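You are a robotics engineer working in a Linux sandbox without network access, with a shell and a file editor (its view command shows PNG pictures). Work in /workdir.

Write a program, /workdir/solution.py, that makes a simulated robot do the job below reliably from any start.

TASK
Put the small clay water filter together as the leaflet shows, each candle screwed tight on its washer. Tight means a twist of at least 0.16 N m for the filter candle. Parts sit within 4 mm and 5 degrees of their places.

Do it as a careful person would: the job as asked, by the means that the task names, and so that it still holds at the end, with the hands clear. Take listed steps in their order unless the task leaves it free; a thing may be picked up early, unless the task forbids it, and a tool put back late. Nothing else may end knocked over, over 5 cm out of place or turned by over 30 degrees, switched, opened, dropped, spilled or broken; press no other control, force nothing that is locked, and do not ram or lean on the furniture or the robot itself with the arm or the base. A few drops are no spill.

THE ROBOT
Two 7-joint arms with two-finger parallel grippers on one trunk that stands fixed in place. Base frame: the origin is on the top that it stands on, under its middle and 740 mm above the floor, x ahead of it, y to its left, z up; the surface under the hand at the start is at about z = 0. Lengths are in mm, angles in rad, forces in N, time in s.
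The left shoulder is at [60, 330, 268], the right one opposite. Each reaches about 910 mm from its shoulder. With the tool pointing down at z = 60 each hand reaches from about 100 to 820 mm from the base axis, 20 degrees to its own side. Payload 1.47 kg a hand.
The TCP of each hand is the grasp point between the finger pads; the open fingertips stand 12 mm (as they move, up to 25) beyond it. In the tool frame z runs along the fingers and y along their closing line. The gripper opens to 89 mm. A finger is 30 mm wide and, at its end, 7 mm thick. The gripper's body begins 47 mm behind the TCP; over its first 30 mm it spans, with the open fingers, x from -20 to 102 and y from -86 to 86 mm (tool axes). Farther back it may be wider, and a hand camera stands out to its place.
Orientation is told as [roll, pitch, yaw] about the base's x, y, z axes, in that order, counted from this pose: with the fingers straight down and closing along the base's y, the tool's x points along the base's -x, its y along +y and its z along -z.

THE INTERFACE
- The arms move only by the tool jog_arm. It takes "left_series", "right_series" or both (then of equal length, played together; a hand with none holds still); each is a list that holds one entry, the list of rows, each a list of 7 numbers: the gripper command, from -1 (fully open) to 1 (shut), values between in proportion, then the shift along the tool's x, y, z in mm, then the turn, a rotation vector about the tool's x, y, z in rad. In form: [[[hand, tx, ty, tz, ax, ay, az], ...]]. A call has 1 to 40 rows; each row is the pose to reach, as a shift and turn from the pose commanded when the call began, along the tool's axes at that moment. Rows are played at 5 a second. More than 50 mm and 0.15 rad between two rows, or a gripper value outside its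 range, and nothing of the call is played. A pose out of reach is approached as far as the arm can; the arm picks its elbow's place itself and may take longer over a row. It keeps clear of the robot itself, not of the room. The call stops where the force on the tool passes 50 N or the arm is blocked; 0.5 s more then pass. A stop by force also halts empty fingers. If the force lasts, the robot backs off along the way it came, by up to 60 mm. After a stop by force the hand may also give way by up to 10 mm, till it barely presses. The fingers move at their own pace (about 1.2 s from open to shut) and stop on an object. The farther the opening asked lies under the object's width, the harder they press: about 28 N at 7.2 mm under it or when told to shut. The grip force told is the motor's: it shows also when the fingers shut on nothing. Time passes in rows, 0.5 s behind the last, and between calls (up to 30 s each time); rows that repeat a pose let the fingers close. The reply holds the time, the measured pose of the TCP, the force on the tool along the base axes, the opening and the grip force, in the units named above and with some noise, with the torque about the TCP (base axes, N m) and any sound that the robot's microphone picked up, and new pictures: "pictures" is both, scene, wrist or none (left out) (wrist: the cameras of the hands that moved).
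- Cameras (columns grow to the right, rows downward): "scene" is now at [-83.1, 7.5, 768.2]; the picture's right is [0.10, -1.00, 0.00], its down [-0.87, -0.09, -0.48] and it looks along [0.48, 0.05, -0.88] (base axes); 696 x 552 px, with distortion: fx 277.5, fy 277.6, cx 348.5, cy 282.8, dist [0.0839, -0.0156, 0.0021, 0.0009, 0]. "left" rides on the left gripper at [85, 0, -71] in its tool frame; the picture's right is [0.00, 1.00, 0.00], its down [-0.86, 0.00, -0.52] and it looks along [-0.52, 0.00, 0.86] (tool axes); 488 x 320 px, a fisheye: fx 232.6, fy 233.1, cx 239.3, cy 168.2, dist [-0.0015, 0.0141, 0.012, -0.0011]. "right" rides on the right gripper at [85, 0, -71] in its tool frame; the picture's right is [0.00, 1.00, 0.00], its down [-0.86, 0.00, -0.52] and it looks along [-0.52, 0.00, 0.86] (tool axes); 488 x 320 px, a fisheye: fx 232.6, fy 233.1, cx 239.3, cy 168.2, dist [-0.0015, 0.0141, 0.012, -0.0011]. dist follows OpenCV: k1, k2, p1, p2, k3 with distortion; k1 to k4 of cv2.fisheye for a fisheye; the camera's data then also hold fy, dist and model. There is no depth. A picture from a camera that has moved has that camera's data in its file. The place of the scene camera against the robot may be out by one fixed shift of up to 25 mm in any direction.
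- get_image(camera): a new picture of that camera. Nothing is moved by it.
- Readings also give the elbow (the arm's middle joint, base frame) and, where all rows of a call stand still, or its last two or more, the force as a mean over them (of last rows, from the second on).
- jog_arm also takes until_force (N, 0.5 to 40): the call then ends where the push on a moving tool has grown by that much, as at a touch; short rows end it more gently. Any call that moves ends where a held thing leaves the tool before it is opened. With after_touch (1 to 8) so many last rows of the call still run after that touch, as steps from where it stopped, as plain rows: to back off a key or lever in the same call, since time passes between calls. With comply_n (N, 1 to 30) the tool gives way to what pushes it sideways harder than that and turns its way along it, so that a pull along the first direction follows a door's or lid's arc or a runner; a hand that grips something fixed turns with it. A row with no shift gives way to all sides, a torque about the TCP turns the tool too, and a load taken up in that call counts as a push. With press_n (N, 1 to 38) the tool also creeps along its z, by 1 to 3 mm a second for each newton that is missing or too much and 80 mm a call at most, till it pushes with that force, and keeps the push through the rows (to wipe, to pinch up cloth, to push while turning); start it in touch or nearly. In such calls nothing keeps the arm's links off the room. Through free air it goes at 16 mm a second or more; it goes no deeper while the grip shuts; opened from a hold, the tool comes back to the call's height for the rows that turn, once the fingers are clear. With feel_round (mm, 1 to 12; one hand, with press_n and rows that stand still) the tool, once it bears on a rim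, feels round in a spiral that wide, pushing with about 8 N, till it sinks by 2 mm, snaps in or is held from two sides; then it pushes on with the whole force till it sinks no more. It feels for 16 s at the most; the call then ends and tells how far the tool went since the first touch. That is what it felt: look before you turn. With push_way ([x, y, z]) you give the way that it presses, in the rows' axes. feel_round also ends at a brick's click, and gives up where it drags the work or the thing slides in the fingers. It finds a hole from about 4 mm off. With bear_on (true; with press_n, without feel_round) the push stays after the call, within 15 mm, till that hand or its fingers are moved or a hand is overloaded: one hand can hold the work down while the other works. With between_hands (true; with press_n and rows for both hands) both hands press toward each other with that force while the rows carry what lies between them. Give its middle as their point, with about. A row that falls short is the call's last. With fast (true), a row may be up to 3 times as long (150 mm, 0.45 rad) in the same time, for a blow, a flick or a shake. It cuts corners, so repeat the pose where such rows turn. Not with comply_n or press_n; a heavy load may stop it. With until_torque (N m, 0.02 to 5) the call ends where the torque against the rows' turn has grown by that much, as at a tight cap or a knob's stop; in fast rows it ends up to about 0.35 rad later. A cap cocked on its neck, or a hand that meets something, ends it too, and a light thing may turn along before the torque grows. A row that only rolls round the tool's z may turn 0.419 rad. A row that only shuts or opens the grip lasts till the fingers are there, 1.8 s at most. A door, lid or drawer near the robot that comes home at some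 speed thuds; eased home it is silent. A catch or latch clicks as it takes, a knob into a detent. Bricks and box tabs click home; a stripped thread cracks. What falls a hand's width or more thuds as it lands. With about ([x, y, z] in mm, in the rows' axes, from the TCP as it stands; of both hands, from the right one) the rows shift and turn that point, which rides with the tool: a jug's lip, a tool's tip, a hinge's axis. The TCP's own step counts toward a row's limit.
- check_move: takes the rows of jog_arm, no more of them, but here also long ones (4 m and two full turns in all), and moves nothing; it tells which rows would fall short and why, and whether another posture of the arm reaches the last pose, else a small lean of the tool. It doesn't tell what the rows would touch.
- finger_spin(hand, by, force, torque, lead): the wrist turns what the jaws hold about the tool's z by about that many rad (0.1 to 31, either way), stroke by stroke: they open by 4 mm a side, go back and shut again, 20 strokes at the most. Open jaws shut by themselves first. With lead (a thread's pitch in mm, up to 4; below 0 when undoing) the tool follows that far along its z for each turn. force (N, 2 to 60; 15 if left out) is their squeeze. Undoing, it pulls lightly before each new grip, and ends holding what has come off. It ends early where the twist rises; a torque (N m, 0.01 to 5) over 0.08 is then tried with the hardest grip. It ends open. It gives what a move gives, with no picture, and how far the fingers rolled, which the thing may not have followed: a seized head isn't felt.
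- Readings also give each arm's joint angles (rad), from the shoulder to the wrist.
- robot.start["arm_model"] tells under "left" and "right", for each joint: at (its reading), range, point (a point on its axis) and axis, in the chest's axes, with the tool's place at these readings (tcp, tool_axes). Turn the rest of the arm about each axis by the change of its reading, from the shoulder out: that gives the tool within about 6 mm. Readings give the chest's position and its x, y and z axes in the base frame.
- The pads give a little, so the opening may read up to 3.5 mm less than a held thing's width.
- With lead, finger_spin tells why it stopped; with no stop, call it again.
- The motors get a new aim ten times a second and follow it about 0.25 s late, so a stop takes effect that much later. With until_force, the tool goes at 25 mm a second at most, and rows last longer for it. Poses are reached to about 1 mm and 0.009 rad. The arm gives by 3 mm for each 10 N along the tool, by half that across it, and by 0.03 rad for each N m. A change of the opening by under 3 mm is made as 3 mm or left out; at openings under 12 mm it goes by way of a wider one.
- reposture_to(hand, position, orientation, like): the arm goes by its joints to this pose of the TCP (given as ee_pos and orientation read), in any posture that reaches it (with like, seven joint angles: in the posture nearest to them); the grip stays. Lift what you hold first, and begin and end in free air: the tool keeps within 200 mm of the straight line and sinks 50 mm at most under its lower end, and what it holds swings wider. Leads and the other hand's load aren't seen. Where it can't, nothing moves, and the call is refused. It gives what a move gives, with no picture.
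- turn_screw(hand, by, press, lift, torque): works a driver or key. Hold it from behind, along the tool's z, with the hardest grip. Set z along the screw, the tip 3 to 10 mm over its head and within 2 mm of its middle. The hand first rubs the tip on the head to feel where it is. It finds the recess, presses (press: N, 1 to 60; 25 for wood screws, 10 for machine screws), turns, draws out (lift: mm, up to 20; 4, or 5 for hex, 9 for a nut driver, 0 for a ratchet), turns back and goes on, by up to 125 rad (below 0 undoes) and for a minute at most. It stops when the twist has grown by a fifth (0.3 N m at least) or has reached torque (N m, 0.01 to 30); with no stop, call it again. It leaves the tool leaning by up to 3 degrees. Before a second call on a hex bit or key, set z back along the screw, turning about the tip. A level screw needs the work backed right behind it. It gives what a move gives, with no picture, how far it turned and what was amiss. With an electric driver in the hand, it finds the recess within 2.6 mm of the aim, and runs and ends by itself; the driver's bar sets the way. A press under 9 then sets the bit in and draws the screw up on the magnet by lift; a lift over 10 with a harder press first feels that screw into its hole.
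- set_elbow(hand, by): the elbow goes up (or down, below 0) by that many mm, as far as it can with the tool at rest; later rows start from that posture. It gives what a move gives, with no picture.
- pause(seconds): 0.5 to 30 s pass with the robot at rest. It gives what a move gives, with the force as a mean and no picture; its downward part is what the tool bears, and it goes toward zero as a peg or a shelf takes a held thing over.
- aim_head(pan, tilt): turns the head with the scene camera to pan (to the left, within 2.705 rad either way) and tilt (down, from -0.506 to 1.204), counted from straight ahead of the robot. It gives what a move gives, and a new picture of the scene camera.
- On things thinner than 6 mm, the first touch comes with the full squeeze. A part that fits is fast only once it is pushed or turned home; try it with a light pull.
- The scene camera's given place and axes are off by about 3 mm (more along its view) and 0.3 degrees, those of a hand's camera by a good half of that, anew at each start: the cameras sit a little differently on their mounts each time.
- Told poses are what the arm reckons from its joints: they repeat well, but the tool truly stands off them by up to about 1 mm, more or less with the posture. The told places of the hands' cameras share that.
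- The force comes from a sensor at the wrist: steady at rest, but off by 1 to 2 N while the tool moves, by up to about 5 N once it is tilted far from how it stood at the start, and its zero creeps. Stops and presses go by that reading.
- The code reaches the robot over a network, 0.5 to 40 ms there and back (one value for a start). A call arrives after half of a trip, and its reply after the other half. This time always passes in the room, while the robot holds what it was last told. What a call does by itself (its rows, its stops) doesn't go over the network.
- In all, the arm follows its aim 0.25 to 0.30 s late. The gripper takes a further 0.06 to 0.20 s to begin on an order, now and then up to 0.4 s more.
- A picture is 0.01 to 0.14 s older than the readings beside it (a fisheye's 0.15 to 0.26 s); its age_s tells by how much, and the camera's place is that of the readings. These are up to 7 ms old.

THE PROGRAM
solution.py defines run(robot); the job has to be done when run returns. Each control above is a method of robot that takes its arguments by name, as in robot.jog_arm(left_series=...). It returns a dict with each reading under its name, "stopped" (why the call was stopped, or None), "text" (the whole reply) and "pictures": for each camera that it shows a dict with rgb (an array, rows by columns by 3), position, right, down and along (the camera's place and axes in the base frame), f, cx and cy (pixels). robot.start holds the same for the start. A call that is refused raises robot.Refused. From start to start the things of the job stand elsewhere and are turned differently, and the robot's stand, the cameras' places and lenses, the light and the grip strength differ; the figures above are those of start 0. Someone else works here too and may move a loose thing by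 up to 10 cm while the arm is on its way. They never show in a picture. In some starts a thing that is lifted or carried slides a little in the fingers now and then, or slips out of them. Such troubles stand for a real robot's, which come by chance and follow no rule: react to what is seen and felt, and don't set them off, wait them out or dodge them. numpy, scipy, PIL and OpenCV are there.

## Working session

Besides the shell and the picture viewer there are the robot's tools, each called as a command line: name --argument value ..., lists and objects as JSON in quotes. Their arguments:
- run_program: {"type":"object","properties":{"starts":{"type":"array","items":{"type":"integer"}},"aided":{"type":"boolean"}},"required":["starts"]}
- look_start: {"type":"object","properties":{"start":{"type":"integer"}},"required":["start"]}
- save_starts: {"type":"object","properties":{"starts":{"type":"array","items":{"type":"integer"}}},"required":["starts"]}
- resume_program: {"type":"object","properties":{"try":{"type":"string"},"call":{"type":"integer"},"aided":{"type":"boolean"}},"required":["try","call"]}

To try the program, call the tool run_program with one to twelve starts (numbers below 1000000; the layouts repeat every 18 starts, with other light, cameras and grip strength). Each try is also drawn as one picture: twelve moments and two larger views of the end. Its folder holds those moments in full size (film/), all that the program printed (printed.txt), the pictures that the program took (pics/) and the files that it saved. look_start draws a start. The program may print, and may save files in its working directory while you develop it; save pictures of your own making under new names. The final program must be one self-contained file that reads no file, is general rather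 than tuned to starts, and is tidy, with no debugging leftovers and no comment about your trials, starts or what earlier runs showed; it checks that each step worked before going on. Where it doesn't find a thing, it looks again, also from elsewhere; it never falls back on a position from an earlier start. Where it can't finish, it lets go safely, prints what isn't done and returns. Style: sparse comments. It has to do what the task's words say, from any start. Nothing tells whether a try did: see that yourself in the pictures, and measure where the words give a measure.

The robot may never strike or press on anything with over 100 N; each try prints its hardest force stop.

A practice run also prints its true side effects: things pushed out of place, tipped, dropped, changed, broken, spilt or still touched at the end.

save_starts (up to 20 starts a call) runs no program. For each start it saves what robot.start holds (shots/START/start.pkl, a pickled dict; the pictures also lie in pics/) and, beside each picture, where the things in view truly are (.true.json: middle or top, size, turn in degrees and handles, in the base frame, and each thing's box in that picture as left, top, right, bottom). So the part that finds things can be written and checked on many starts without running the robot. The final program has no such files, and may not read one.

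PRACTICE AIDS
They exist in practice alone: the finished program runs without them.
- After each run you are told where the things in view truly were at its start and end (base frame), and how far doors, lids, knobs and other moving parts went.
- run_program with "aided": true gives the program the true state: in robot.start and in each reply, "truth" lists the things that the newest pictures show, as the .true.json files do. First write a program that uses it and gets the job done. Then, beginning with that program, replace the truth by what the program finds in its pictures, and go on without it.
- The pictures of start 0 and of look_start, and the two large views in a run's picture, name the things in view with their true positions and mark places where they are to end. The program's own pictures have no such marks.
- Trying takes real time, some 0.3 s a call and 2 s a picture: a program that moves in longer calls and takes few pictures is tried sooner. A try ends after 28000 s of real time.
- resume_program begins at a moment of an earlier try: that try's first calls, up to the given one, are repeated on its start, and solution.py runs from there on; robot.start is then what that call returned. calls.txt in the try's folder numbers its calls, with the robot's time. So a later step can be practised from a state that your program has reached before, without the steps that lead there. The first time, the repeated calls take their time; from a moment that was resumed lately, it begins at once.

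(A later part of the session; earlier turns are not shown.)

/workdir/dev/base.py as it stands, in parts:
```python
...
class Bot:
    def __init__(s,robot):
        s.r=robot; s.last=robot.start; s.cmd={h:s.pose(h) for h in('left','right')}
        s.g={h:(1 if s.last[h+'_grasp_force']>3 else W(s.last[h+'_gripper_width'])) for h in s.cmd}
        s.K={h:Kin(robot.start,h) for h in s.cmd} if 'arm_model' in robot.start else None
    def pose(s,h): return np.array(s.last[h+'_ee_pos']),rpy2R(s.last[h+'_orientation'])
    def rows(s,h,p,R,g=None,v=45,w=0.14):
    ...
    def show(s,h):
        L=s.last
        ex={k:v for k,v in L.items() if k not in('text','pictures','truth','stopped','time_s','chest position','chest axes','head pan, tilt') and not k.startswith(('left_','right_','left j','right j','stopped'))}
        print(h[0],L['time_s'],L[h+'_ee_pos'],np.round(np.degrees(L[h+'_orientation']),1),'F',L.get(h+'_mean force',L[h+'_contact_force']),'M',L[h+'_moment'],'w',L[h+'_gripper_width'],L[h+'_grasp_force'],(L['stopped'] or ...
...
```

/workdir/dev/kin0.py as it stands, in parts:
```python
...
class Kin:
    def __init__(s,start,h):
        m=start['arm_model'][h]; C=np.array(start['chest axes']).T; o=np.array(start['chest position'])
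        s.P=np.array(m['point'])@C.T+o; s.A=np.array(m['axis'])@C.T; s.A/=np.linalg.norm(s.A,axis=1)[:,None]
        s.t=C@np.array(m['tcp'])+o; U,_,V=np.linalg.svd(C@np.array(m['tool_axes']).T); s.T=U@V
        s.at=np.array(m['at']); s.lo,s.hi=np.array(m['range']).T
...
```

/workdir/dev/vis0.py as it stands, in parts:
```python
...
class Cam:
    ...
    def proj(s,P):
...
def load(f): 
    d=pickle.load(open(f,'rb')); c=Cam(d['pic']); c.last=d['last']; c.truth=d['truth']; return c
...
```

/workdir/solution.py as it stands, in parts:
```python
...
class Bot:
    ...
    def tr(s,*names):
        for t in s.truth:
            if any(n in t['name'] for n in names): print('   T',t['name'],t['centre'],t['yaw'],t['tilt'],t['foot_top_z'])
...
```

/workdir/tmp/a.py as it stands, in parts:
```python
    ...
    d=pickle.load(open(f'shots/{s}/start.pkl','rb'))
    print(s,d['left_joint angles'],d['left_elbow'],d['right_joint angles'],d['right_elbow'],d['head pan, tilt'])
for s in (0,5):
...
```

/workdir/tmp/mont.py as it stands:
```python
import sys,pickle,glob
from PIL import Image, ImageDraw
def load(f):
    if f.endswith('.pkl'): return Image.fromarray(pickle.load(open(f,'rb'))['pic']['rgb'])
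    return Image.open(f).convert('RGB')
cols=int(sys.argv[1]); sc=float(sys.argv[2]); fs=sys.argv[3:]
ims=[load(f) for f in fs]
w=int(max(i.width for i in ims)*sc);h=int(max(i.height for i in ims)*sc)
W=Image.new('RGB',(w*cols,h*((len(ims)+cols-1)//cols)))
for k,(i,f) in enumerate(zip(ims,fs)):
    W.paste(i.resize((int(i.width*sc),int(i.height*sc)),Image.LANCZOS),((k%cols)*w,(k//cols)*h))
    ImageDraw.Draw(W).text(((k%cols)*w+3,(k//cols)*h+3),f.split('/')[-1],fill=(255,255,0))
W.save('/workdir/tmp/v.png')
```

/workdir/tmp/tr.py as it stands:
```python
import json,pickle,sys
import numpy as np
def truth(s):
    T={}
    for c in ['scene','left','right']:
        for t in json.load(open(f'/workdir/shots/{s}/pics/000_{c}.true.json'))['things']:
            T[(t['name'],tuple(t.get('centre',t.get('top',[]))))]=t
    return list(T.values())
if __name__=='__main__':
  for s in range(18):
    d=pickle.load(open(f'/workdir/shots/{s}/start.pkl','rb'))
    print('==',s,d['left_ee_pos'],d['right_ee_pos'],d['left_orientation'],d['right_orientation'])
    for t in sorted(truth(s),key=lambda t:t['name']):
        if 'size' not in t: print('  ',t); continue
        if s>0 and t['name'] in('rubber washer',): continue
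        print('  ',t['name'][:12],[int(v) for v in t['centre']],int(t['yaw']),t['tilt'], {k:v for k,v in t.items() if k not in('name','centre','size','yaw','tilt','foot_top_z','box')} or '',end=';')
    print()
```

View /workdir/tmp/v.png

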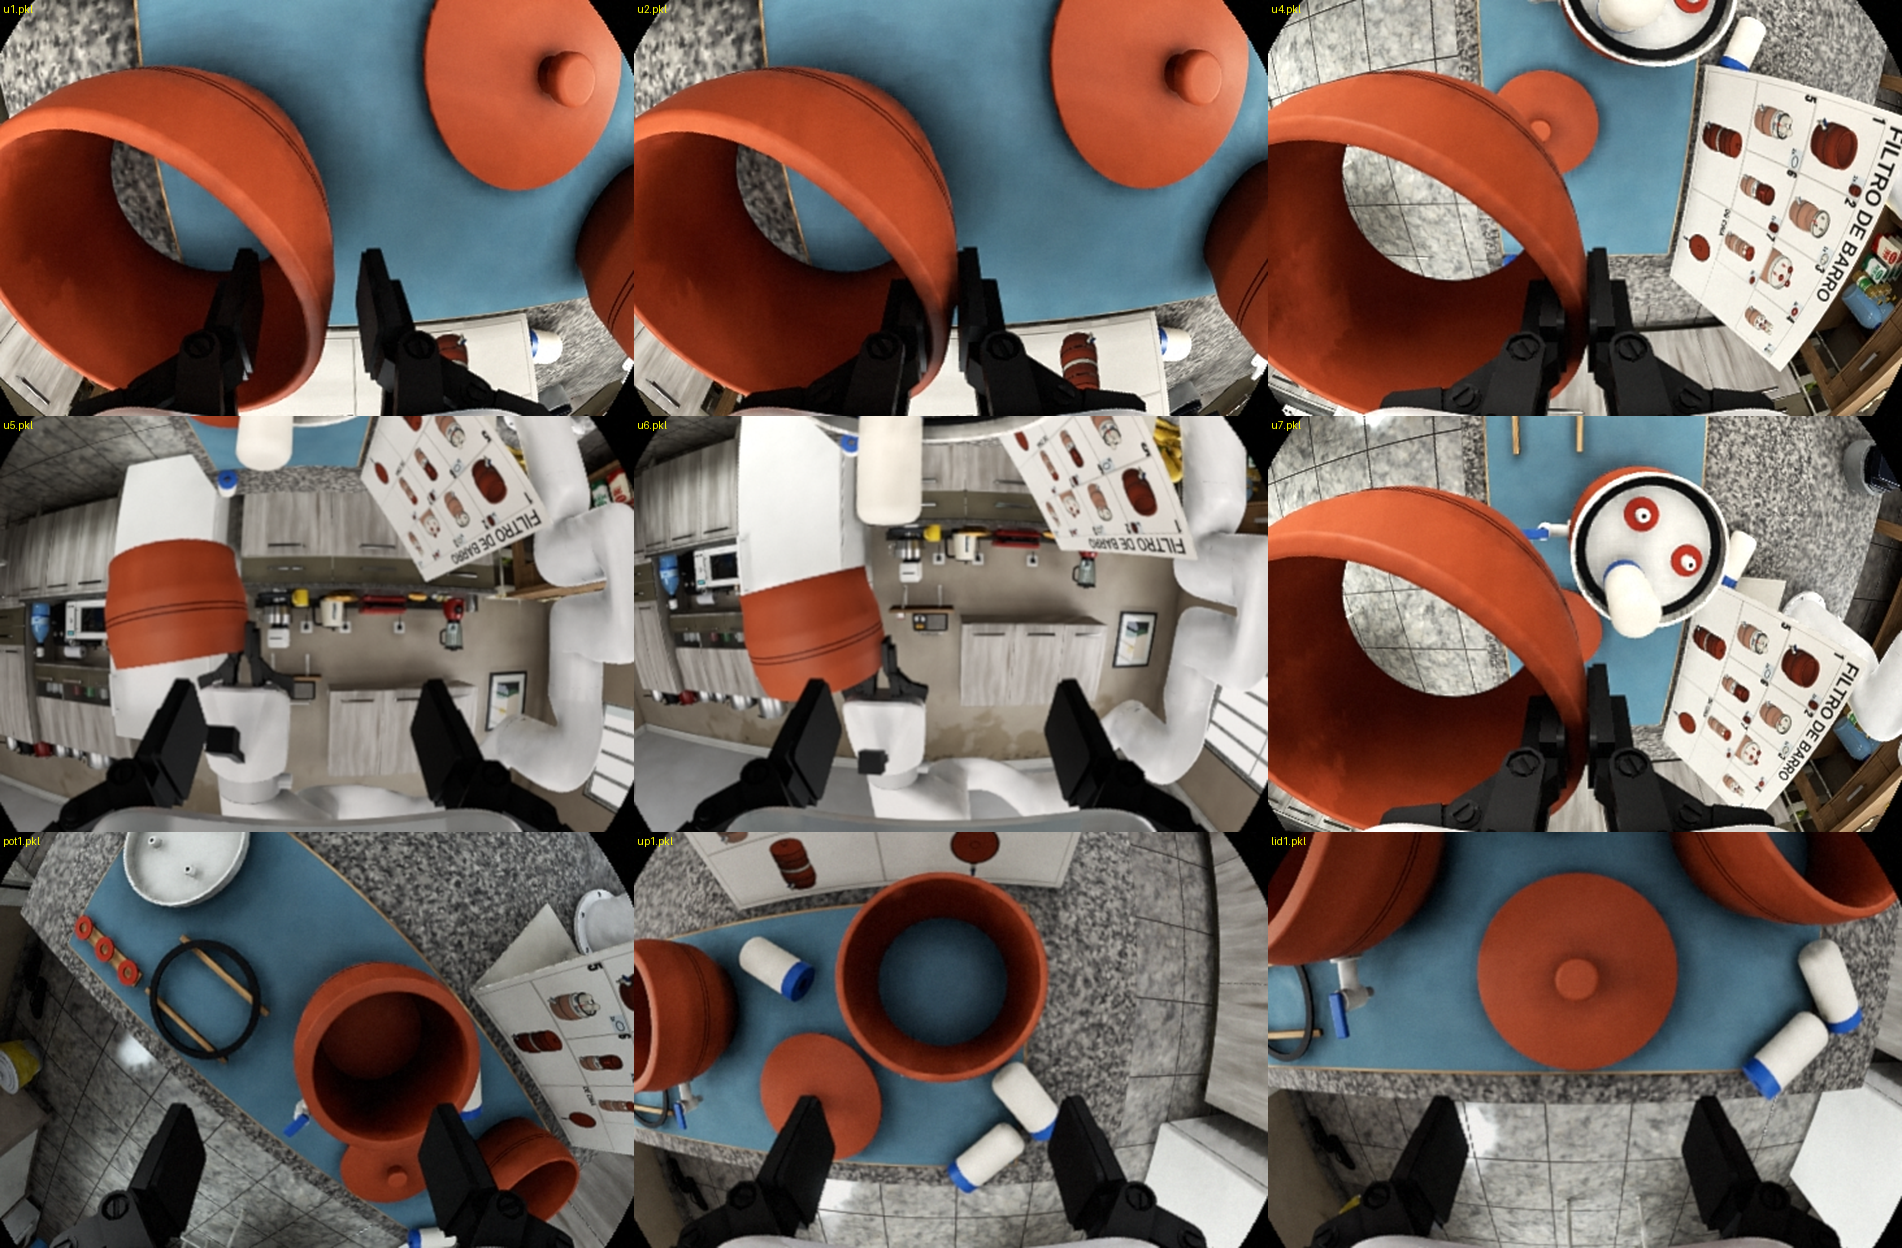

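```bash
cd /workdir; grep -h -B1 reposture runs/0*/calls.txt | head -24; cat > tmp/prof.py <<'E'
import sys; sys.path.insert(0,'dev')
from vis0 import *
# side views of the held upper pot, rectified onto the plane through its axis
def side(f,ctr,out):
    c=load(f); n=c.p-ctr; n[2]=0; n/=np.linalg.norm(n); e=np.cross([0,0,1.],n)
    a=np.arange(-130,130,.25); z=np.arange(130,-100,-.25)
    P=ctr+a[None,:,None]*e+z[:,None,None]*np.array([0,0,1.])
    uv=c.proj(P).astype(np.float32); im=cv2.remap(c.rgb[...,::-1],uv[...,0],uv[...,1],cv2.INTER_CUBIC)
    for k in range(0,len(a),40): cv2.line(im,(k,0),(k,8),(0,255,0))
    for k in range(0,len(z),40): cv2.line(im,(0,k),(8,k),(0,255,0))
    print(c.p,np.linalg.norm(c.p-ctr))
    return im
cv2.imwrite('tmp/v.png',np.hstack([side('runs/012_start2/u5.pkl',np.array([616,172,362.]),0),side('runs/012_start2/u6.pkl',np.array([616,172,362.]),0)]))
E
python3 tmp/prof.py; python3 - <<'E'
import json
for t in json.load(open('/workdir/shots/0/pics/000_scene.true.json'))['things']: print(t)
E
```

```text
1 3.0 s reposture_to
2 6.6 s reposture_to
--
1 3.8 s reposture_to
2 9.4 s reposture_to
--
1 3.8 s reposture_to
2 9.4 s reposture_to
--
1 4.5 s reposture_to
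2 8.4 s reposture_to
--
1 4.7 s reposture_to
2 7.8 s reposture_to
--
1 3.7 s reposture_to
2 7.5 s reposture_to
--
1 3.8 s reposture_to
2 7.7 s reposture_to
--
1 3.7 s reposture_to
2 6.5 s reposture_to
--
[444.8   2.5 388.1] 242.32395671909947
[445.2   1.3 275.3] 256.56971762076677
{'name': 'candle plate', 'centre': [117.0, -145.0, 27.0], 'size': [168.0, 168.0, 30.0], 'yaw': 45.0, 'tilt': 0, 'foot_top_z': [12.0, 42.0], 'box': [379, 321, 447, 389]}
{'name': 'rubber washer', 'centre': [197.0, -327.0, 21.0], 'size': [36.0, 34.0, 4.0], 'yaw': 45.0, 'tilt': 0, 'foot_top_z': [19.0, 23.0], 'box': [472, 326, 487, 339]}
{'name': 'rubber washer', 'centre': [236.0, -287.0, 21.0], 'size': [36.0, 34.0, 4.0], 'yaw': 45.0, 'tilt': 0, 'foot_top_z': [19.0, 23.0], 'box': [455, 311, 469, 324]}
{'name': 'rubber washer', 'centre': [276.0, -247.0, 21.0], 'size': [36.0, 34.0, 4.0], 'yaw': 45.0, 'tilt': 0, 'foot_top_z': [19.0, 23.0], 'box': [440, 297, 453, 309]}
{'name': 'sealing ring', 'centre': [325.0, -134.0, 23.0], 'size': [159.0, 159.0, 5.0], 'yaw': 45.0, 'tilt': 0, 'foot_top_z': [20.0, 25.0], 'box': [380, 262, 434, 309]}
{'name': 'upper clay pot', 'centre': [597.0, 336.0, 71.0], 'size': [172.0, 172.0, 118.0], 'yaw': 45.0, 'tilt': 0, 'foot_top_z': [12.0, 130.0], 'box': [237, 163, 296, 225]}
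{'name': 'clay lid', 'centre': [587.0, 127.0, 35.0], 'size': [168.0, 168.0, 46.0], 'yaw': 45.0, 'tilt': 0, 'foot_top_z': [12.0, 58.0], 'box': [307, 194, 356, 225]}
{'name': 'filter candle', 'centre': [771.0, 226.0, 34.0], 'size': [45.0, 44.0, 91.0], 'yaw': 167.0, 'tilt': 90, 'foot_top_z': [12.0, 56.0]}
{'name': 'filter candle', 'centre': [714.0, 191.0, 58.0], 'size': [45.0, 44.0, 91.0], 'yaw': 45.0, 'tilt': 0, 'foot_top_z': [12.0, 103.0], 'box': [312, 164, 325, 192]}
{'name': 'filter candle', 'centre': [434.0, 265.0, 34.0], 'size': [45.0, 44.0, 91.0], 'yaw': 45.0, 'tilt': 90, 'foot_top_z': [12.0, 56.0], 'box': [266, 230, 297, 256]}
{'name': 'lower clay pot', 'centre': [393.0, 59.0, 85.0], 'size': [176.0, 238.0, 145.0], 'yaw': 45.0, 'tilt': 0, 'foot_top_z': [12.0, 157.0], 'box': [304, 217, 375, 287]}
{'name': 'filter board', 'centre': [407.0, 46.0, 10.0], 'size': [880.0, 330.0, 20.0], 'yaw': 45.0, 'tilt': 0, 'foot_top_z': [0.0, 20.0], 'box': [235, 173, 499, 416]}
```

View /workdir/tmp/v.png

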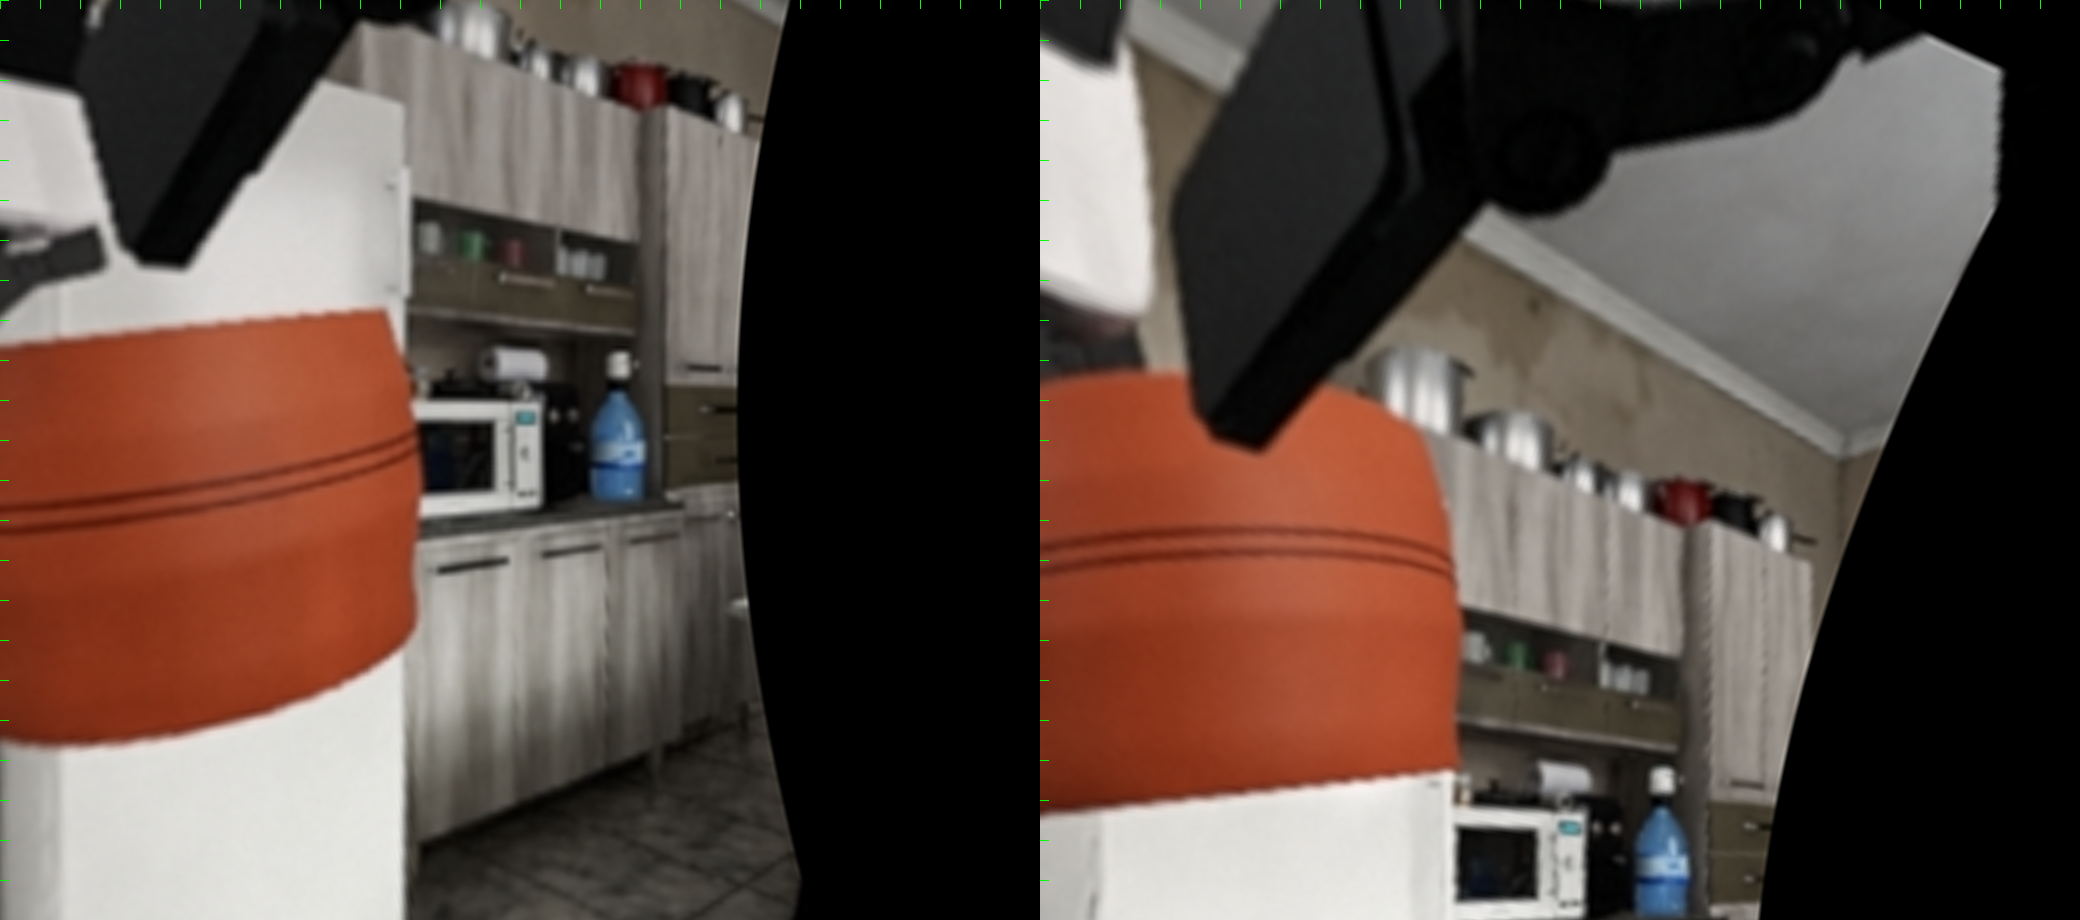

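```bash
mkdir -p /workdir/src; cd /workdir/src; cat > a_geometry.py <<'E'
"""Assembles the clay water filter: plate, washers, candles, sealing ring, upper pot, lid."""
import heapq
import itertools

import cv2
import numpy as np
from numpy.linalg import norm
from scipy.optimize import least_squares
from scipy.spatial.transform import Rotation

UP = np.array([0.0, 0.0, 1.0])
FINGERS_DOWN = np.diag([-1.0, 1.0, -1.0])
HANDS = ("left", "right")
FULL_OPEN = 88.9
BOARD_TOP = 12.0
STUD_CIRCLE, STUD_TOP, PLATE_FLOOR, PLATE_SPIGOT = 42.3, 29.0, 12.0, 8.0


class Failed(Exception):
    """A step did not work."""


# ---------------------------------------------------------------- geometry

def unit(v):
    v = np.asarray(v, float)
    return v / (norm(v, axis=-1, keepdims=True) + 1e-12)


def turn(rotvec):
    return Rotation.from_rotvec(rotvec).as_matrix()


def rotvec(R):
    return Rotation.from_matrix(R).as_rotvec()


def wrap(angle, period=2 * np.pi):
    return (angle + period / 2) % period - period / 2


def heading(angle):
    angle = np.asarray(angle, float)
    return np.stack([np.cos(angle), np.sin(angle), np.zeros_like(angle)], -1)


def bearing(v):
    return np.arctan2(v[..., 1], v[..., 0])


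def flat(v):
    return np.asarray(v, float) * [1, 1, 0]


def degrees_between(a, b):
    return np.degrees(np.arccos(np.clip(np.sum(unit(a) * unit(b), -1), -1, 1)))


def swing(a, b):
    """The least rotation that takes direction a to direction b."""
    normal = np.cross(a, b)
    if norm(normal) < 1e-9:
        normal = np.cross(a, [0.6, 0.8, 0.1])
    return turn(unit(normal) * np.radians(degrees_between(a, b)))


def down(yaw):
    return turn(UP * yaw) @ FINGERS_DOWN


def fan(count):
    return np.arange(count) * 2 * np.pi / count


def between(a, b, step=20.0, angle=0.1):
    """Evenly spaced poses after pose a, up to and including pose b."""
    spin = rotvec(a[1].T @ b[1])
    n = max(1, int(np.ceil(max(norm(b[0] - a[0]) / step, norm(spin) / angle) - 1e-6)))
    return [(a[0] + (b[0] - a[0]) * k / n, a[1] @ turn(spin * k / n)) for k in range(1, n + 1)]


def box_gap(*outside):
    """Signed distance to a box, from the signed distances to its slabs."""
    outside = np.stack(np.broadcast_arrays(*outside))
    return norm(np.maximum(outside, 0), axis=0) + np.minimum(outside.max(0), 0)


# ---------------------------------------------------------------- things

# Bodies of revolution: (colour, [(height, inner radius, outer radius), ...]) for each section.
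SHAPES = {
    "lower pot": [("clay", [(0, 0, 72), (10, 0, 76)]),
                  ("clay", [(10, 68, 76), (45, 78, 86), (80, 80, 88), (115, 77, 85), (145, 72, 80)])],
    "upper pot": [("clay", [(0, 69, 77), (15, 70, 78), (40, 76, 84), (62, 78, 86), (88, 77, 85), (118, 72, 80)])],
    "lid": [("clay", [(0, 0, 68), (8, 0, 68)]), ("clay", [(8, 0, 84), (14, 0, 84), (24, 0, 20)]),
            ("clay", [(24, 0, 13), (46, 0, 15)])],
    "plate": [("white", [(0, 0, 68), (8, 0, 68)]), ("white", [(8, 0, 84), (12, 0, 84)]),
              ("white", [(12, 80.5, 84), (30, 80.5, 84)])],
    "ring": [("black", [(0, 69.5, 79.5), (5, 69.5, 79.5)])],
    "washer": [("red", [(0, 7.7, 17.5), (4, 7.7, 17.5)])],
    "candle": [("blue", [(0, 0, 22.2), (14, 0, 22.2)]), ("white", [(14, 0, 22), (84, 0, 22), (91, 0, 16)])],
}


class Thing:
    """A part; p is the middle of its underside and R's third column its axis."""

    def __init__(self, kind, p, R=np.eye(3)):
        self.kind, self.p, self.R = kind, np.array(p, float), np.array(R, float)
        self.sections = [(colour, np.array(rows, float)) for colour, rows in SHAPES[kind]]
        self.height = max(rows[-1, 0] for _, rows in self.sections)
        self.radius = max(rows[:, 2].max() for _, rows in self.sections)

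    @property
    def axis(self):
        return self.R[:, 2]

    @property
    def tilt(self):
        return degrees_between(self.axis, UP)

    @property
    def middle(self):
        return self.at(self.height / 2)

    def at(self, height):
        return self.p + self.axis * height

    def copy(self):
        return Thing(self.kind, self.p, self.R)

    def seen_from(self, pose):
        return Thing(self.kind, pose[1].T @ (self.p - pose[0]), pose[1].T @ self.R)

    def carried_to(self, pose):
        return Thing(self.kind, pose[0] + pose[1] @ self.p, pose[1] @ self.R)

    def gap(self, points):
        local = (points - self.p) @ self.R
        r, h = np.hypot(local[..., 0], local[..., 1]), local[..., 2]
        gaps = []
        for _, rows in self.sections:
            levels, inner, outer = rows.T
            side = r - np.interp(h, levels, outer)
            if inner.any():
                side = np.maximum(side, np.interp(h, levels, inner) - r)
            gaps.append(box_gap(side, np.maximum(levels[0] - h, h - levels[-1])))
        return np.min(gaps, 0)

    def skin(self):
        """Points on the outside."""
        around = heading(fan(16 if self.radius > 30 else 8))
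        rings = [around * r + UP * h for _, rows in self.sections for h, _, r in rows]
        return np.vstack(rings + [around * self.radius + UP * self.height / 2]) @ self.R.T + self.p


class Balls:
    """An obstacle made of spheres."""

    def __init__(self, centres, radii):
        self.centres = np.array(centres, float)
        self.radii = np.broadcast_to(radii, len(self.centres))

    def gap(self, points):
        square = (points ** 2).sum(-1)[..., None] - 2 * points @ self.centres.T + (self.centres ** 2).sum(-1)
        return (np.sqrt(np.maximum(square, 0)) - self.radii).min(-1)


class Board:
    """The blue board on the table."""
    HALF = np.array([440.0, 165.0])

    def __init__(self, centre, yaw):
        self.centre, self.axes = flat(centre), heading([yaw, yaw + np.pi / 2])

    def point(self, along, across):
        return self.centre + along * self.axes[0] + across * self.axes[1] + UP * BOARD_TOP

    def inset(self, points):
        return (self.HALF - np.abs((points - self.centre) @ self.axes.T)).min(-1)

    def level(self, point):
        return BOARD_TOP if self.inset(point) > 0 else 0.0

    def gap(self, points):
        z = points[..., 2]
        return np.minimum(z, box_gap(-self.inset(points), z - BOARD_TOP))


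class Leaflet:
    """The leaflet on its easel; p is under the middle of its top edge and it faces along yaw."""
    HALF_WIDTH, HEIGHT, FRONT, BACK = 210.0, 265.0, 135.0, 60.0

    def __init__(self, p, yaw):
        self.p, self.yaw, self.axes = flat(p), yaw, heading([yaw, yaw + np.pi / 2])

    def gap(self, points):
        ahead, side = np.moveaxis((points - self.p) @ self.axes.T, -1, 0)
        above = points[..., 2] - self.HEIGHT
        face = (ahead * self.HEIGHT + above * self.FRONT) / np.hypot(self.HEIGHT, self.FRONT)
        back = (above * self.BACK - ahead * self.HEIGHT) / np.hypot(self.HEIGHT, self.BACK)
        tent = np.where(above > 0, np.hypot(ahead, above), np.maximum(face, back))
        return box_gap(tent, np.abs(side) - self.HALF_WIDTH)


HEAD_POST = Balls([(-10, 0, z) for z in range(30, 800, 50)], 58)


def clearance(spheres, obstacles):
    """The least gap for each set of spheres; spheres is (centres[..., n, 3], radii[n])."""
    centres, radii = spheres
    return np.min([(o.gap(centres) - radii).min(-1) for o in obstacles], 0)


# ---------------------------------------------------------------- the robot's body

def fingertip(width):
    """How far the fingertips stand beyond the TCP."""
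    return float(np.interp(width, [0, 20, 35, 44, 60, 75, FULL_OPEN], [24.5, 25, 24.3, 23.4, 20.8, 17, 12]))


def hand_spheres(width):
    tip, half = fingertip(width), width / 2
    link = np.array([half + 26 - 35, tip - 60.7 + 91])
    knuckle = link * 0.75 + np.array([link[1], -link[0]]) * 0.39
    rows = [(0, 0, -135, 42), (0, -22, -100, 32), (0, 22, -100, 32), (84, 0, -74, 20), (55, 0, -112, 14),
            (78, 0, -100, 14)] + [(0, y, -67, 21) for y in (-30, -10, 10, 30)]
    for side in (-1, 1):
        for back, thick in ((3.5, 7), (12, 7), (22, 10), (32, 12)):
            rows += [(x, side * (half + thick / 2), tip - back, thick / 2) for x in (thick / 2 - 15, 0, 15 - thick / 2)]
        for x in (-5, 5):
            rows += [(x, side * (half + 26), tip - 60.7, 10), (x, side * (half + 11), tip - 46, 9),
                     (x, side * (35 + knuckle[0]), knuckle[1] - 91, 10)]
    rows = np.array(rows, float)
    return rows[:, :3], rows[:, 3]


def placed(spheres, p, R):
    """Spheres given in the tool frame, at one pose or at many."""
    return spheres[0] @ np.swapaxes(R, -1, -2) + p[..., None, :], spheres[1]


class Chain:
    """Kinematics of one arm, for many postures at once."""

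    def __init__(self, start, hand):
        model, chest = start["arm_model"][hand], np.array(start["chest axes"]).T
        origin = np.array(start["chest position"])
        self.point = np.array(model["point"]) @ chest.T + origin
        self.axis = unit(np.array(model["axis"]) @ chest.T)
        self.cross = np.array([np.cross(np.eye(3), a) for a in self.axis])
        self.tcp = chest @ np.array(model["tcp"]) + origin
        self.tool = Rotation.from_matrix(chest @ np.array(model["tool_axes"]).T).as_matrix()
        self.zero = np.array(model["at"])
        self.low, self.high = np.array(model["range"]).T
        self.shoulder = self.point[0]
        self.pedestal = Balls([flat(self.shoulder) + UP * z for z in range(30, 300, 50)], 75)

    def forward(self, q):
        """TCP positions, tool axes, joint points and joint axes."""
        q = np.atleast_2d(q)
        R, shift = np.tile(np.eye(3), (len(q), 1, 1)), np.zeros((len(q), 3))
        points, axes = np.empty((2, len(q), 7, 3))
        for i, K in enumerate(self.cross):
            points[:, i], axes[:, i] = R @ self.point[i] + shift, R @ self.axis[i]
            angle = (q[:, i] - self.zero[i])[:, None, None]
            R = R @ (np.eye(3) + np.sin(angle) * K + (1 - np.cos(angle)) * K @ K)
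            shift = points[:, i] - R @ self.point[i]
        return R @ self.tcp + shift, R @ self.tool, points, axes

    def solve(self, p, R, q, elbow_up=False, steps=40):
        """Joint angles that reach the poses from q by least motion, and which of them do."""
        q = np.array(np.atleast_2d(q), float)
        for _ in range(steps):
            tcp, tool, points, axes = self.forward(q)
            error = np.hstack([(p - tcp) / 300, rotvec(R @ tool.transpose(0, 2, 1))])
            reached = np.abs(error).max(1) < 1e-3
            if reached.all():
                break
            J = np.concatenate([np.cross(axes, tcp[:, None] - points) / 300, axes], 2)
            if elbow_up:
                J[:, 2] = 0
            normal = J.transpose(0, 2, 1) @ J + 2e-4 * np.eye(6)
            step = (J @ np.linalg.solve(normal, error[..., None]))[..., 0]
            q += step * np.minimum(1, 0.4 / (np.abs(step).max(1, keepdims=True) + 1e-9))
        return q, reached

    def allowed(self, q, margin=0.1):
        return ((q > self.low + margin) & (q < self.high - margin)).all(-1) & (q[..., 3] > 0.6) & (q[..., 3] < 3.0)

    def postures(self, p, R):
        """Elbow-up postures for the poses: (index of the pose, joint angles)."""
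        p, R = np.atleast_2d(p), np.reshape(R, (-1, 3, 3))
        wrists = [(0, 1.3), (1.5, 1.3), (-1.5, 1.3), (3.0, -1.0)] if (R[:, 2, 2] > -0.85).any() else [(0, 1.3)]
        index = np.tile(np.arange(len(p)), len(wrists))
        q = np.zeros((len(index), 7))
        q[:, 0] = self.axis[0, 2] * bearing(p - 200 * R[:, :, 2] - self.shoulder)[index]
        q[:, 1], q[:, 3] = 0.1, 1.6
        q[:, 4:6] = np.repeat(wrists, len(p), 0)
        tool, _, axes = self.forward(q)[1:]
        q[:, 6] = np.sum(rotvec(R[index] @ tool.transpose(0, 2, 1)) * axes[:, 6], 1)
        q, reached = self.solve(p[index], R[index], q, elbow_up=True)
        q[:, [4, 6]] = wrap(q[:, [4, 6]])
        good = reached & self.allowed(q)
        return index[good], q[good]

    def link_spheres(self, q):
        _, tool, points, axes = self.forward(q)
        shoulder, upper, elbow, wrist, flange = (points[:, i] for i in (1, 2, 3, 4, 6))
        forearm = axes[:, 4] * np.sign(np.sum(axes[:, 4] * (wrist - elbow), 1))[:, None]
        rows = [(shoulder + (upper - shoulder) * k, 54) for k in (0.25, 0.4, 0.55, 0.7, 0.85, 1)]
        rows += [(elbow + axes[:, 3] * d, 56) for d in (-35, 35)]
        rows += [(wrist - forearm * d, 52) for d in (60, 120, 180, 240, 290)]
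        rows += [(wrist + axes[:, 5] * d, 48) for d in (-30, 30)]
        rows += [(flange - tool[:, :, 2] * d, 44) for d in (20, 60, 100)]
        return np.stack([c for c, _ in rows], 1), np.array([r for _, r in rows], float)
E
cat > c_motion.py <<'E'


# ---------------------------------------------------------------- motion

class Arm:
    """One arm: where it is, what it holds, and collision-checked ways of moving it."""

    def __init__(self, cell, hand):
        self.cell, self.robot, self.hand = cell, cell.robot, hand
        self.chain = Chain(cell.robot.start, hand)
        self.aim = self.pose
        self.opening = FULL_OPEN
        self.load = None
        self.mount = np.zeros(6)

    def reading(self, name):
        return np.array(self.cell.reply[f"{self.hand}_{name}"], float)

    @property
    def pose(self):
        return self.reading("ee_pos"), Rotation.from_euler("xyz", self.reading("orientation")).as_matrix() @ FINGERS_DOWN

    @property
    def q(self):
        return self.reading("joint angles")

    @property
    def width(self):
        return float(self.reading("gripper_width"))

    def spheres(self, width=None, load=None):
        centres, radii = hand_spheres(self.width if width is None else width)
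        load = self.load if load is None else load
        if not load:
            return centres, radii
        skin = load.skin()
        return np.vstack([centres, skin]), np.r_[radii, np.zeros(len(skin))]

    def body(self):
        parts = self.chain.link_spheres(self.q), placed(self.spheres(), *self.pose)
        return Balls(np.vstack([c.reshape(-1, 3) for c, _ in parts]), np.concatenate([r for _, r in parts]))

    def obstacles(self, *ignored):
        other = next(a for a in self.cell.arms if a is not self)
        links, radii = other.chain.link_spheres(other.q)
        rival = Balls(np.vstack([links[0], other.pose[0] - 60 * other.pose[1][:, 2]]), np.r_[radii + 25, 125])
        return [o for o in self.cell.obstacles() if o not in ignored] + [rival, other.chain.pedestal, HEAD_POST]

    def room(self, q, spheres=None, ignored=()):
        """The least gap between the whole arm and its surroundings, for each posture."""
        obstacles = self.obstacles(*ignored)
        hand = placed(spheres or self.spheres(), *self.chain.forward(q)[:2])
        return np.minimum(clearance(hand, obstacles + [self.chain.pedestal]),
                          clearance(self.chain.link_spheres(q), obstacles))

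    def follow(self, q, poses):
        """The postures that straight moves through the poses lead to, or None if they are out of reach."""
        start = tuple(x[0] for x in self.chain.forward(q)[:2])
        postures = [q]
        for a, b in zip([start] + poses, poses):
            for p, R in between(a, b, 25, 0.15):
                q, reached = self.chain.solve(p, R, q, steps=8)
                if not (reached & self.chain.allowed(q, 0.05)).all():
                    return None
                postures.append(q[0])
        return np.array(postures)

    def play(self, poses, opening=None, **options):
        """Plays the poses as rows; tells whether they ran to their end."""
        if opening is not None:
            self.opening = opening
        grip = float(np.clip(1 - 2 * self.opening / FULL_OPEN, -1, 1))
        for first in range(0, len(poses), 40):
            p0, R0 = self.aim
            part = poses[first:first + 40]
            rows = [[grip, *(R0.T @ (p - p0)).tolist(), *rotvec(R0.T @ R).tolist()] for p, R in part]
            self.cell.reply = self.robot.jog_arm(**{f"{self.hand}_series": [rows]}, **options)
            if self.cell.reply["stopped"] or norm(self.pose[0] - part[-1][0]) > 6:
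                self.aim = self.pose
                return False
            self.aim = part[-1]
        return True

    def line(self, p, R=None, step=30.0, settle=1, **options):
        goal = np.array(p, float), self.aim[1] if R is None else R
        return self.play(between(self.aim, goal, step, min(0.14, step / 150)) + [goal] * settle, **options)

    def shift(self, delta, **options):
        return self.line(self.aim[0] + delta, **options)

    def set_opening(self, opening):
        self.play([self.aim], opening)

    def route(self, goal, margin=15.0):
        """Postures on a free way to the goal, by way of raised ones where needed."""
        start = self.q
        stops = [start + (goal - start) * k for k in (0, 0.5, 1)]
        nodes = [start, goal]
        for q in stops:
            nodes += [q + [0, -lean, 0, 0, 0, 0, 0] for lean in (0.25, 0.55)]
            nodes += [np.array([q[0], -0.3, 0, 1.75, 0, 1.55, q[6]]), np.array([q[0], -0.45, 0, 1.75, *q[4:]])]
        nodes = np.array(nodes)
        room = self.room(nodes)
        usable = [0, 1] + [i for i in range(2, len(nodes)) if room[i] > margin and self.chain.allowed(nodes[i])]
        queue, done = [(0.0, 0.0, [0])], set()
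        while queue:
            _, cost, way = heapq.heappop(queue)
            last = way[-1]
            if last in done:
                continue
            if len(way) > 1:
                before = way[-2]
                k = np.linspace(0, 1, 6 + int(np.abs(nodes[last] - nodes[before])[:4].max() * 30))
                need = np.minimum(margin, np.minimum(room[before] + 60 * k, room[last] + 60 * (1 - k)) - 2)
                if (self.room(nodes[before] + k[:, None] * (nodes[last] - nodes[before])) < need).any():
                    continue
            if last == 1:
                return nodes[way[1:]]
            done.add(last)
            for i in set(usable) - done:
                total = cost + norm(nodes[i] - nodes[last]) + 0.3
                heapq.heappush(queue, (total + norm(nodes[i] - goal), total, way + [i]))
        raise Failed(f"the {self.hand} arm finds no free way")

    def travel(self, goal):
        for stop in self.route(goal):
            start = self.q
            pieces = int(np.ceil((np.abs(stop - start) / [1.1, 1.1, 1.1, 1.1, 1.6, 1.4, 4]).max() + 1e-6))
            for k in range(1, pieces + 1):
                q = start + (stop - start) * k / pieces
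                p, R = (x[0] for x in self.chain.forward(q)[:2])
                try:
                    self.cell.reply = self.robot.reposture_to(
                        hand=self.hand, position=p.tolist(), like=q.tolist(),
                        orientation=Rotation.from_matrix(R @ FINGERS_DOWN).as_euler("xyz").tolist())
                except self.robot.Refused as refusal:
                    raise Failed(f"the {self.hand} arm can't go there: {refusal}") from None
                self.aim = p, R
                if self.cell.reply["stopped"] or norm(self.pose[0] - p) > 6:
                    self.aim = self.pose
                    raise Failed(f"the {self.hand} arm was stopped on its way")

    def best_posture(self, p, R, cost=0.0, margin=15.0):
        """Of the given poses, the index and posture of one that is free, cheap and near."""
        index, q = self.chain.postures(p, R)
        if len(q):
            room = self.room(q)
            total = (np.broadcast_to(cost, len(np.atleast_2d(p)))[index] + 0.3 * norm(q - self.q, axis=1)
                     + np.maximum(0, 2 * margin - room) / margin + np.where(room < margin, np.inf, 0))
            if np.isfinite(total.min()):
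                return index[total.argmin()], q[total.argmin()]
        raise Failed(f"the {self.hand} arm has no free posture there")

    def go(self, p, R):
        self.travel(self.best_posture(p, R)[1])

    def park(self):
        side = np.sign(self.chain.shoulder[1])
        p = flat(self.chain.shoulder) + 300 * heading(side * 0.75) + UP * 440
        if norm(self.pose[0] - p) > 30:
            self.go(p, down(side * 0.75 + np.pi))
E
```

```text
(no output)
```

```bash
cd /workdir; cat > dev/collect.py <<'E'

import pickle, time, os
np.set_printoptions(precision=1,suppress=True,linewidth=200)
CAMERA=np.array([85.,0,-71]); SIGHT=unit([-0.517,0,0.856])
class Cell:
    def __init__(s,robot):
        s.robot=robot; s.reply=robot.start; s.things=[]; s.board=None; s.leaflet=None; s.n=0; s.truth={}
        s.arms=[Arm(s,h) for h in HANDS]
    def obstacles(s): return [o for o in [s.board,s.leaflet] if o]+s.things
    def pic(s,c,tag):
        r=s.robot.get_image(camera=c)
        for t in r.get('truth') or []: s.truth[(t['name'],tuple(t.get('centre',[])))]=t
        pickle.dump({'pic':r['pictures'][c],'last':{k:v for k,v in s.reply.items() if k not in('pictures','truth')},'truth':r.get('truth'),'cam':c},open(f'{s.n:03d}_{tag}.pkl','wb')); s.n+=1
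    def build(s):
        s.things=[]
        for t in s.truth.values():
            n=t['name']
            if 'size' not in t: continue
            c=np.array(t['centre']); y=np.radians(t['yaw'])
            if n=='filter board': s.board=Board(c,y)
            elif 'leaflet' in n: s.leaflet=Leaflet(c-39*heading(y-np.pi/2),y-np.pi/2)
            else:
                k={'candle plate':'plate','rubber washer':'washer','sealing ring':'ring','upper clay pot':'upper pot','clay lid':'lid','filter candle':'candle','lower clay pot':'lower pot'}[n]
                if k=='lower pot': c=c-31*heading(y-np.pi/2)
                tl=np.radians(t['tilt']); ax=UP*np.cos(tl)+heading(y-np.pi/2)*np.sin(tl)
                th=Thing(k,c,swing(UP,ax)); th.p=c-ax*th.height/2; s.things.append(th)
def vantage(arm,target,dist,sight=None,free=20):
    P=[];Rs=[];C=[]
    for yaw in fan(12):
      for tilt in (0,0.27,0.54):
        R=down(yaw)@turn([0,tilt,0])
        for d in (dist,dist*.85):
          for off in (-0.15,0.05,0.25,0.45):
            v=R@turn([0,off,0])@SIGHT
            P.append(target-v*d-R@CAMERA);Rs.append(R)
            C.append(degrees_between(v,-UP if sight is None else sight)/15+abs(off-0.15)*3+(d<dist))
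    i,q=arm.best_posture(np.array(P),np.array(Rs),np.array(C),free)
    arm.travel(q)
def run(robot):
    t0=time.time()
    print('read test',os.path.exists('/workdir/tmp/tr.py'),os.getcwd())
    c=Cell(robot); L,Rr=c.arms
    for t in robot.start['truth']: c.truth[(t['name'],tuple(t.get('centre',[])))]=t
    c.pic('scene','scene0'); c.build()
    for a in c.arms: a.park()
    c.pic('scene','scene1'); c.build()
    for a,us in ((Rr,(-330,-120)),(L,(-120,100,300,440))):
        for u in us:
            t1=time.process_time()
            try: vantage(a,c.board.point(u,30 if u>0 else 0),430)
            except Failed as e: print(u,e); continue
            print(a.hand,u,a.pose[0],np.degrees(a.q),'room',a.room(a.q),'cpu',round(time.process_time()-t1,1),c.reply['time_s'])
            c.pic(a.hand,'survey'); c.build()
        if a is Rr: a.park()
    pickle.dump(list(c.truth.values()),open('truth.pkl','wb'))
    print('wall',time.time()-t0)
E
cat src/a_geometry.py src/c_motion.py dev/collect.py > solution.py
```

```text
(no output)
```

run_program --starts '[5,14]' --aided true

```text
start 5: the program ran to its end; ended at 26 s after 22 calls; force stops 0; side effects: none; picture: runs/013_start5/film.png
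truly, at the start (base frame, mm): candle plate middle [117.0, -145.0, 27.0], turned 45.0 degrees; rubber washer middle [197.0, -327.0, 21.0], turned 45.0 degrees; rubber washer middle [236.0, -287.0, 21.0], turned 45.0 degrees; rubber washer middle [276.0, -247.0, 21.0], turned 45.0 degrees; sealing ring middle [325.0, -134.0, 23.0], turned 45.0 degrees; upper clay pot middle [598.0, 336.0, 71.0], turned 45.0 degrees; clay lid middle [587.0, 127.0, 35.0], turned 45.0 degrees; filter candle middle [709.0, 238.0, 34.0], turned 170.0 degrees; filter candle middle [879.0, 347.0, 22.0], turned -106.0 degrees; filter candle middle [414.0, 248.0, 34.0], turned -43.0 degrees; lower clay pot middle [393.0, 59.0, 85.0], turned 45.0 degrees; filter board middle [407.0, 46.0, 10.0], turned 45.0 degrees; filter leaflet middle [423.0, 462.0, 133.0], turned 43.0 degrees
truly, at the end (base frame, mm): candle plate middle [117.0, -145.0, 27.0], turned 45.0 degrees; rubber washer middle [197.0, -327.0, 21.0], turned 45.0 degrees; rubber washer middle [236.0, -287.0, 21.0], turned 45.0 degrees; rubber washer middle [276.0, -247.0, 21.0], turned 45.0 degrees; sealing ring middle [325.0, -134.0, 23.0], turned 45.0 degrees; upper clay pot middle [598.0, 336.0, 71.0], turned 45.0 degrees; clay lid middle [587.0, 127.0, 35.0], turned 45.0 degrees; filter candle middle [709.0, 238.0, 34.0], turned 170.0 degrees; filter candle middle [879.0, 347.0, 22.0], turned -106.0 degrees; filter candle middle [414.0, 248.0, 34.0], turned -43.0 degrees; filter leaflet middle [423.0, 462.0, 133.0], turned 43.0 degrees
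read test True /workdir/runs/013_start5
right -330 [ 147.4 -232.8  350.8] [ 34.7 -83.    0.2 148.1   6.6 100.7 -23.2] room [55.8] cpu 0.2 11.8
right -120 [295.9 -84.  351.2] [ 42.9 -39.1   0.3 135.    5.   69.6 -17.9] room [153.8] cpu 0.2 13.6
left -120 [295.3   7.5 350.8] [ 51.3 -27.7   1.4 127.7   2.7  64.8  -8.5] room [121.3] cpu 0.1 21.2
left 100 [411.1 165.3 350.2] [ 24.  -29.9   0.1 129.4   2.1  65.4  -6.4] room [172.2] cpu 0.2 22.8
left 300 [545.2 280.7 350.2] [  6.4 -10.4   0.1 112.7  -1.9  62.5   7. ] room [156.5] cpu 0.2 24.2
left 440 [643.6 378.  350.6] [ 0.5  8.7 -6.3 91.1  2.6 64.9 -6.6] room [134.4] cpu 0.2 26.3
wall 17.448668718338013

start 14: the program ran to its end; ended at 27 s after 22 calls; force stops 0; side effects: none; picture: runs/013_start14/film.png
truly, at the start (base frame, mm): candle plate middle [435.0, -170.0, 27.0], turned 90.0 degrees; rubber washer middle [620.0, -242.0, 21.0], turned 90.0 degrees; rubber washer middle [620.0, -186.0, 21.0], turned 90.0 degrees; rubber washer middle [620.0, -130.0, 21.0], turned 90.0 degrees; sealing ring middle [575.0, -15.0, 23.0], turned 90.0 degrees; upper clay pot middle [474.0, 562.0, 71.0], turned 160.0 degrees; clay lid middle [575.0, 355.0, 35.0], turned 90.0 degrees; filter candle middle [641.0, 742.0, 22.0], turned -74.0 degrees; filter candle middle [660.0, 478.0, 34.0], turned 179.0 degrees; filter candle middle [425.0, 383.0, 34.0], turned 144.0 degrees; lower clay pot middle [486.0, 170.0, 85.0], turned 90.0 degrees; filter leaflet middle [223.0, 445.0, 133.0], turned 89.0 degrees; filter board middle [505.0, 170.0, 10.0], turned 90.0 degrees
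truly, at the end (base frame, mm): candle plate middle [435.0, -170.0, 27.0], turned 90.0 degrees; rubber washer middle [620.0, -242.0, 21.0], turned 90.0 degrees; rubber washer middle [620.0, -186.0, 21.0], turned 90.0 degrees; rubber washer middle [620.0, -130.0, 21.0], turned 90.0 degrees; sealing ring middle [575.0, -15.0, 23.0], turned 90.0 degrees; upper clay pot middle [474.0, 562.0, 71.0], turned 160.0 degrees; clay lid middle [575.0, 355.0, 35.0], turned 90.0 degrees; filter candle middle [641.0, 742.0, 22.0], turned -74.0 degrees; filter candle middle [660.0, 478.0, 34.0], turned 179.0 degrees; filter candle middle [425.0, 383.0, 34.0], turned 144.0 degrees; filter leaflet middle [224.0, 444.0, 133.0], turned 89.0 degrees
read test True /workdir/runs/013_start14
right -330 [ 459.1 -186.2  350.4] [ 17.6 -22.7   0.7 123.8   3.5  63.8 -12.9] room [202.4] cpu 0.2 12.2
right -120 [479.    3.5 350. ] [ 27.5  -0.6   8.5 102.    7.2  64.5 -26.4] room [173.1] cpu 0.2 14.4
left -120 [458.7  76.7 350.6] [ 32.9 -13.5  -0.1 115.8  -1.   62.4   3.2] room [102.3] cpu 0.2 22.2
left 100 [421.7 271.5 351. ] [ 10.6 -34.3   0.2 132.3  -3.1  66.8  11.8] room [121.6] cpu 0.2 23.7
left 300 [429.5 442.6 350.8] [-14.4 -30.1  -0.3 129.4  -4.6  65.8  16.6] room [117.8] cpu 0.2 26.0
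left 440 [449.4 564.  351.2] [-24.8 -15.4  -2.  116.7  -9.8  66.   36.4] room [104.7] cpu 0.2 27.3
wall 18.778573036193848
```

```bash
cd /workdir; python3 tmp/mont.py 4 0.95 runs/013_start5/00[1-7]*.pkl runs/013_start14/00[1-7]*.pkl
```

```text
(no output)
```

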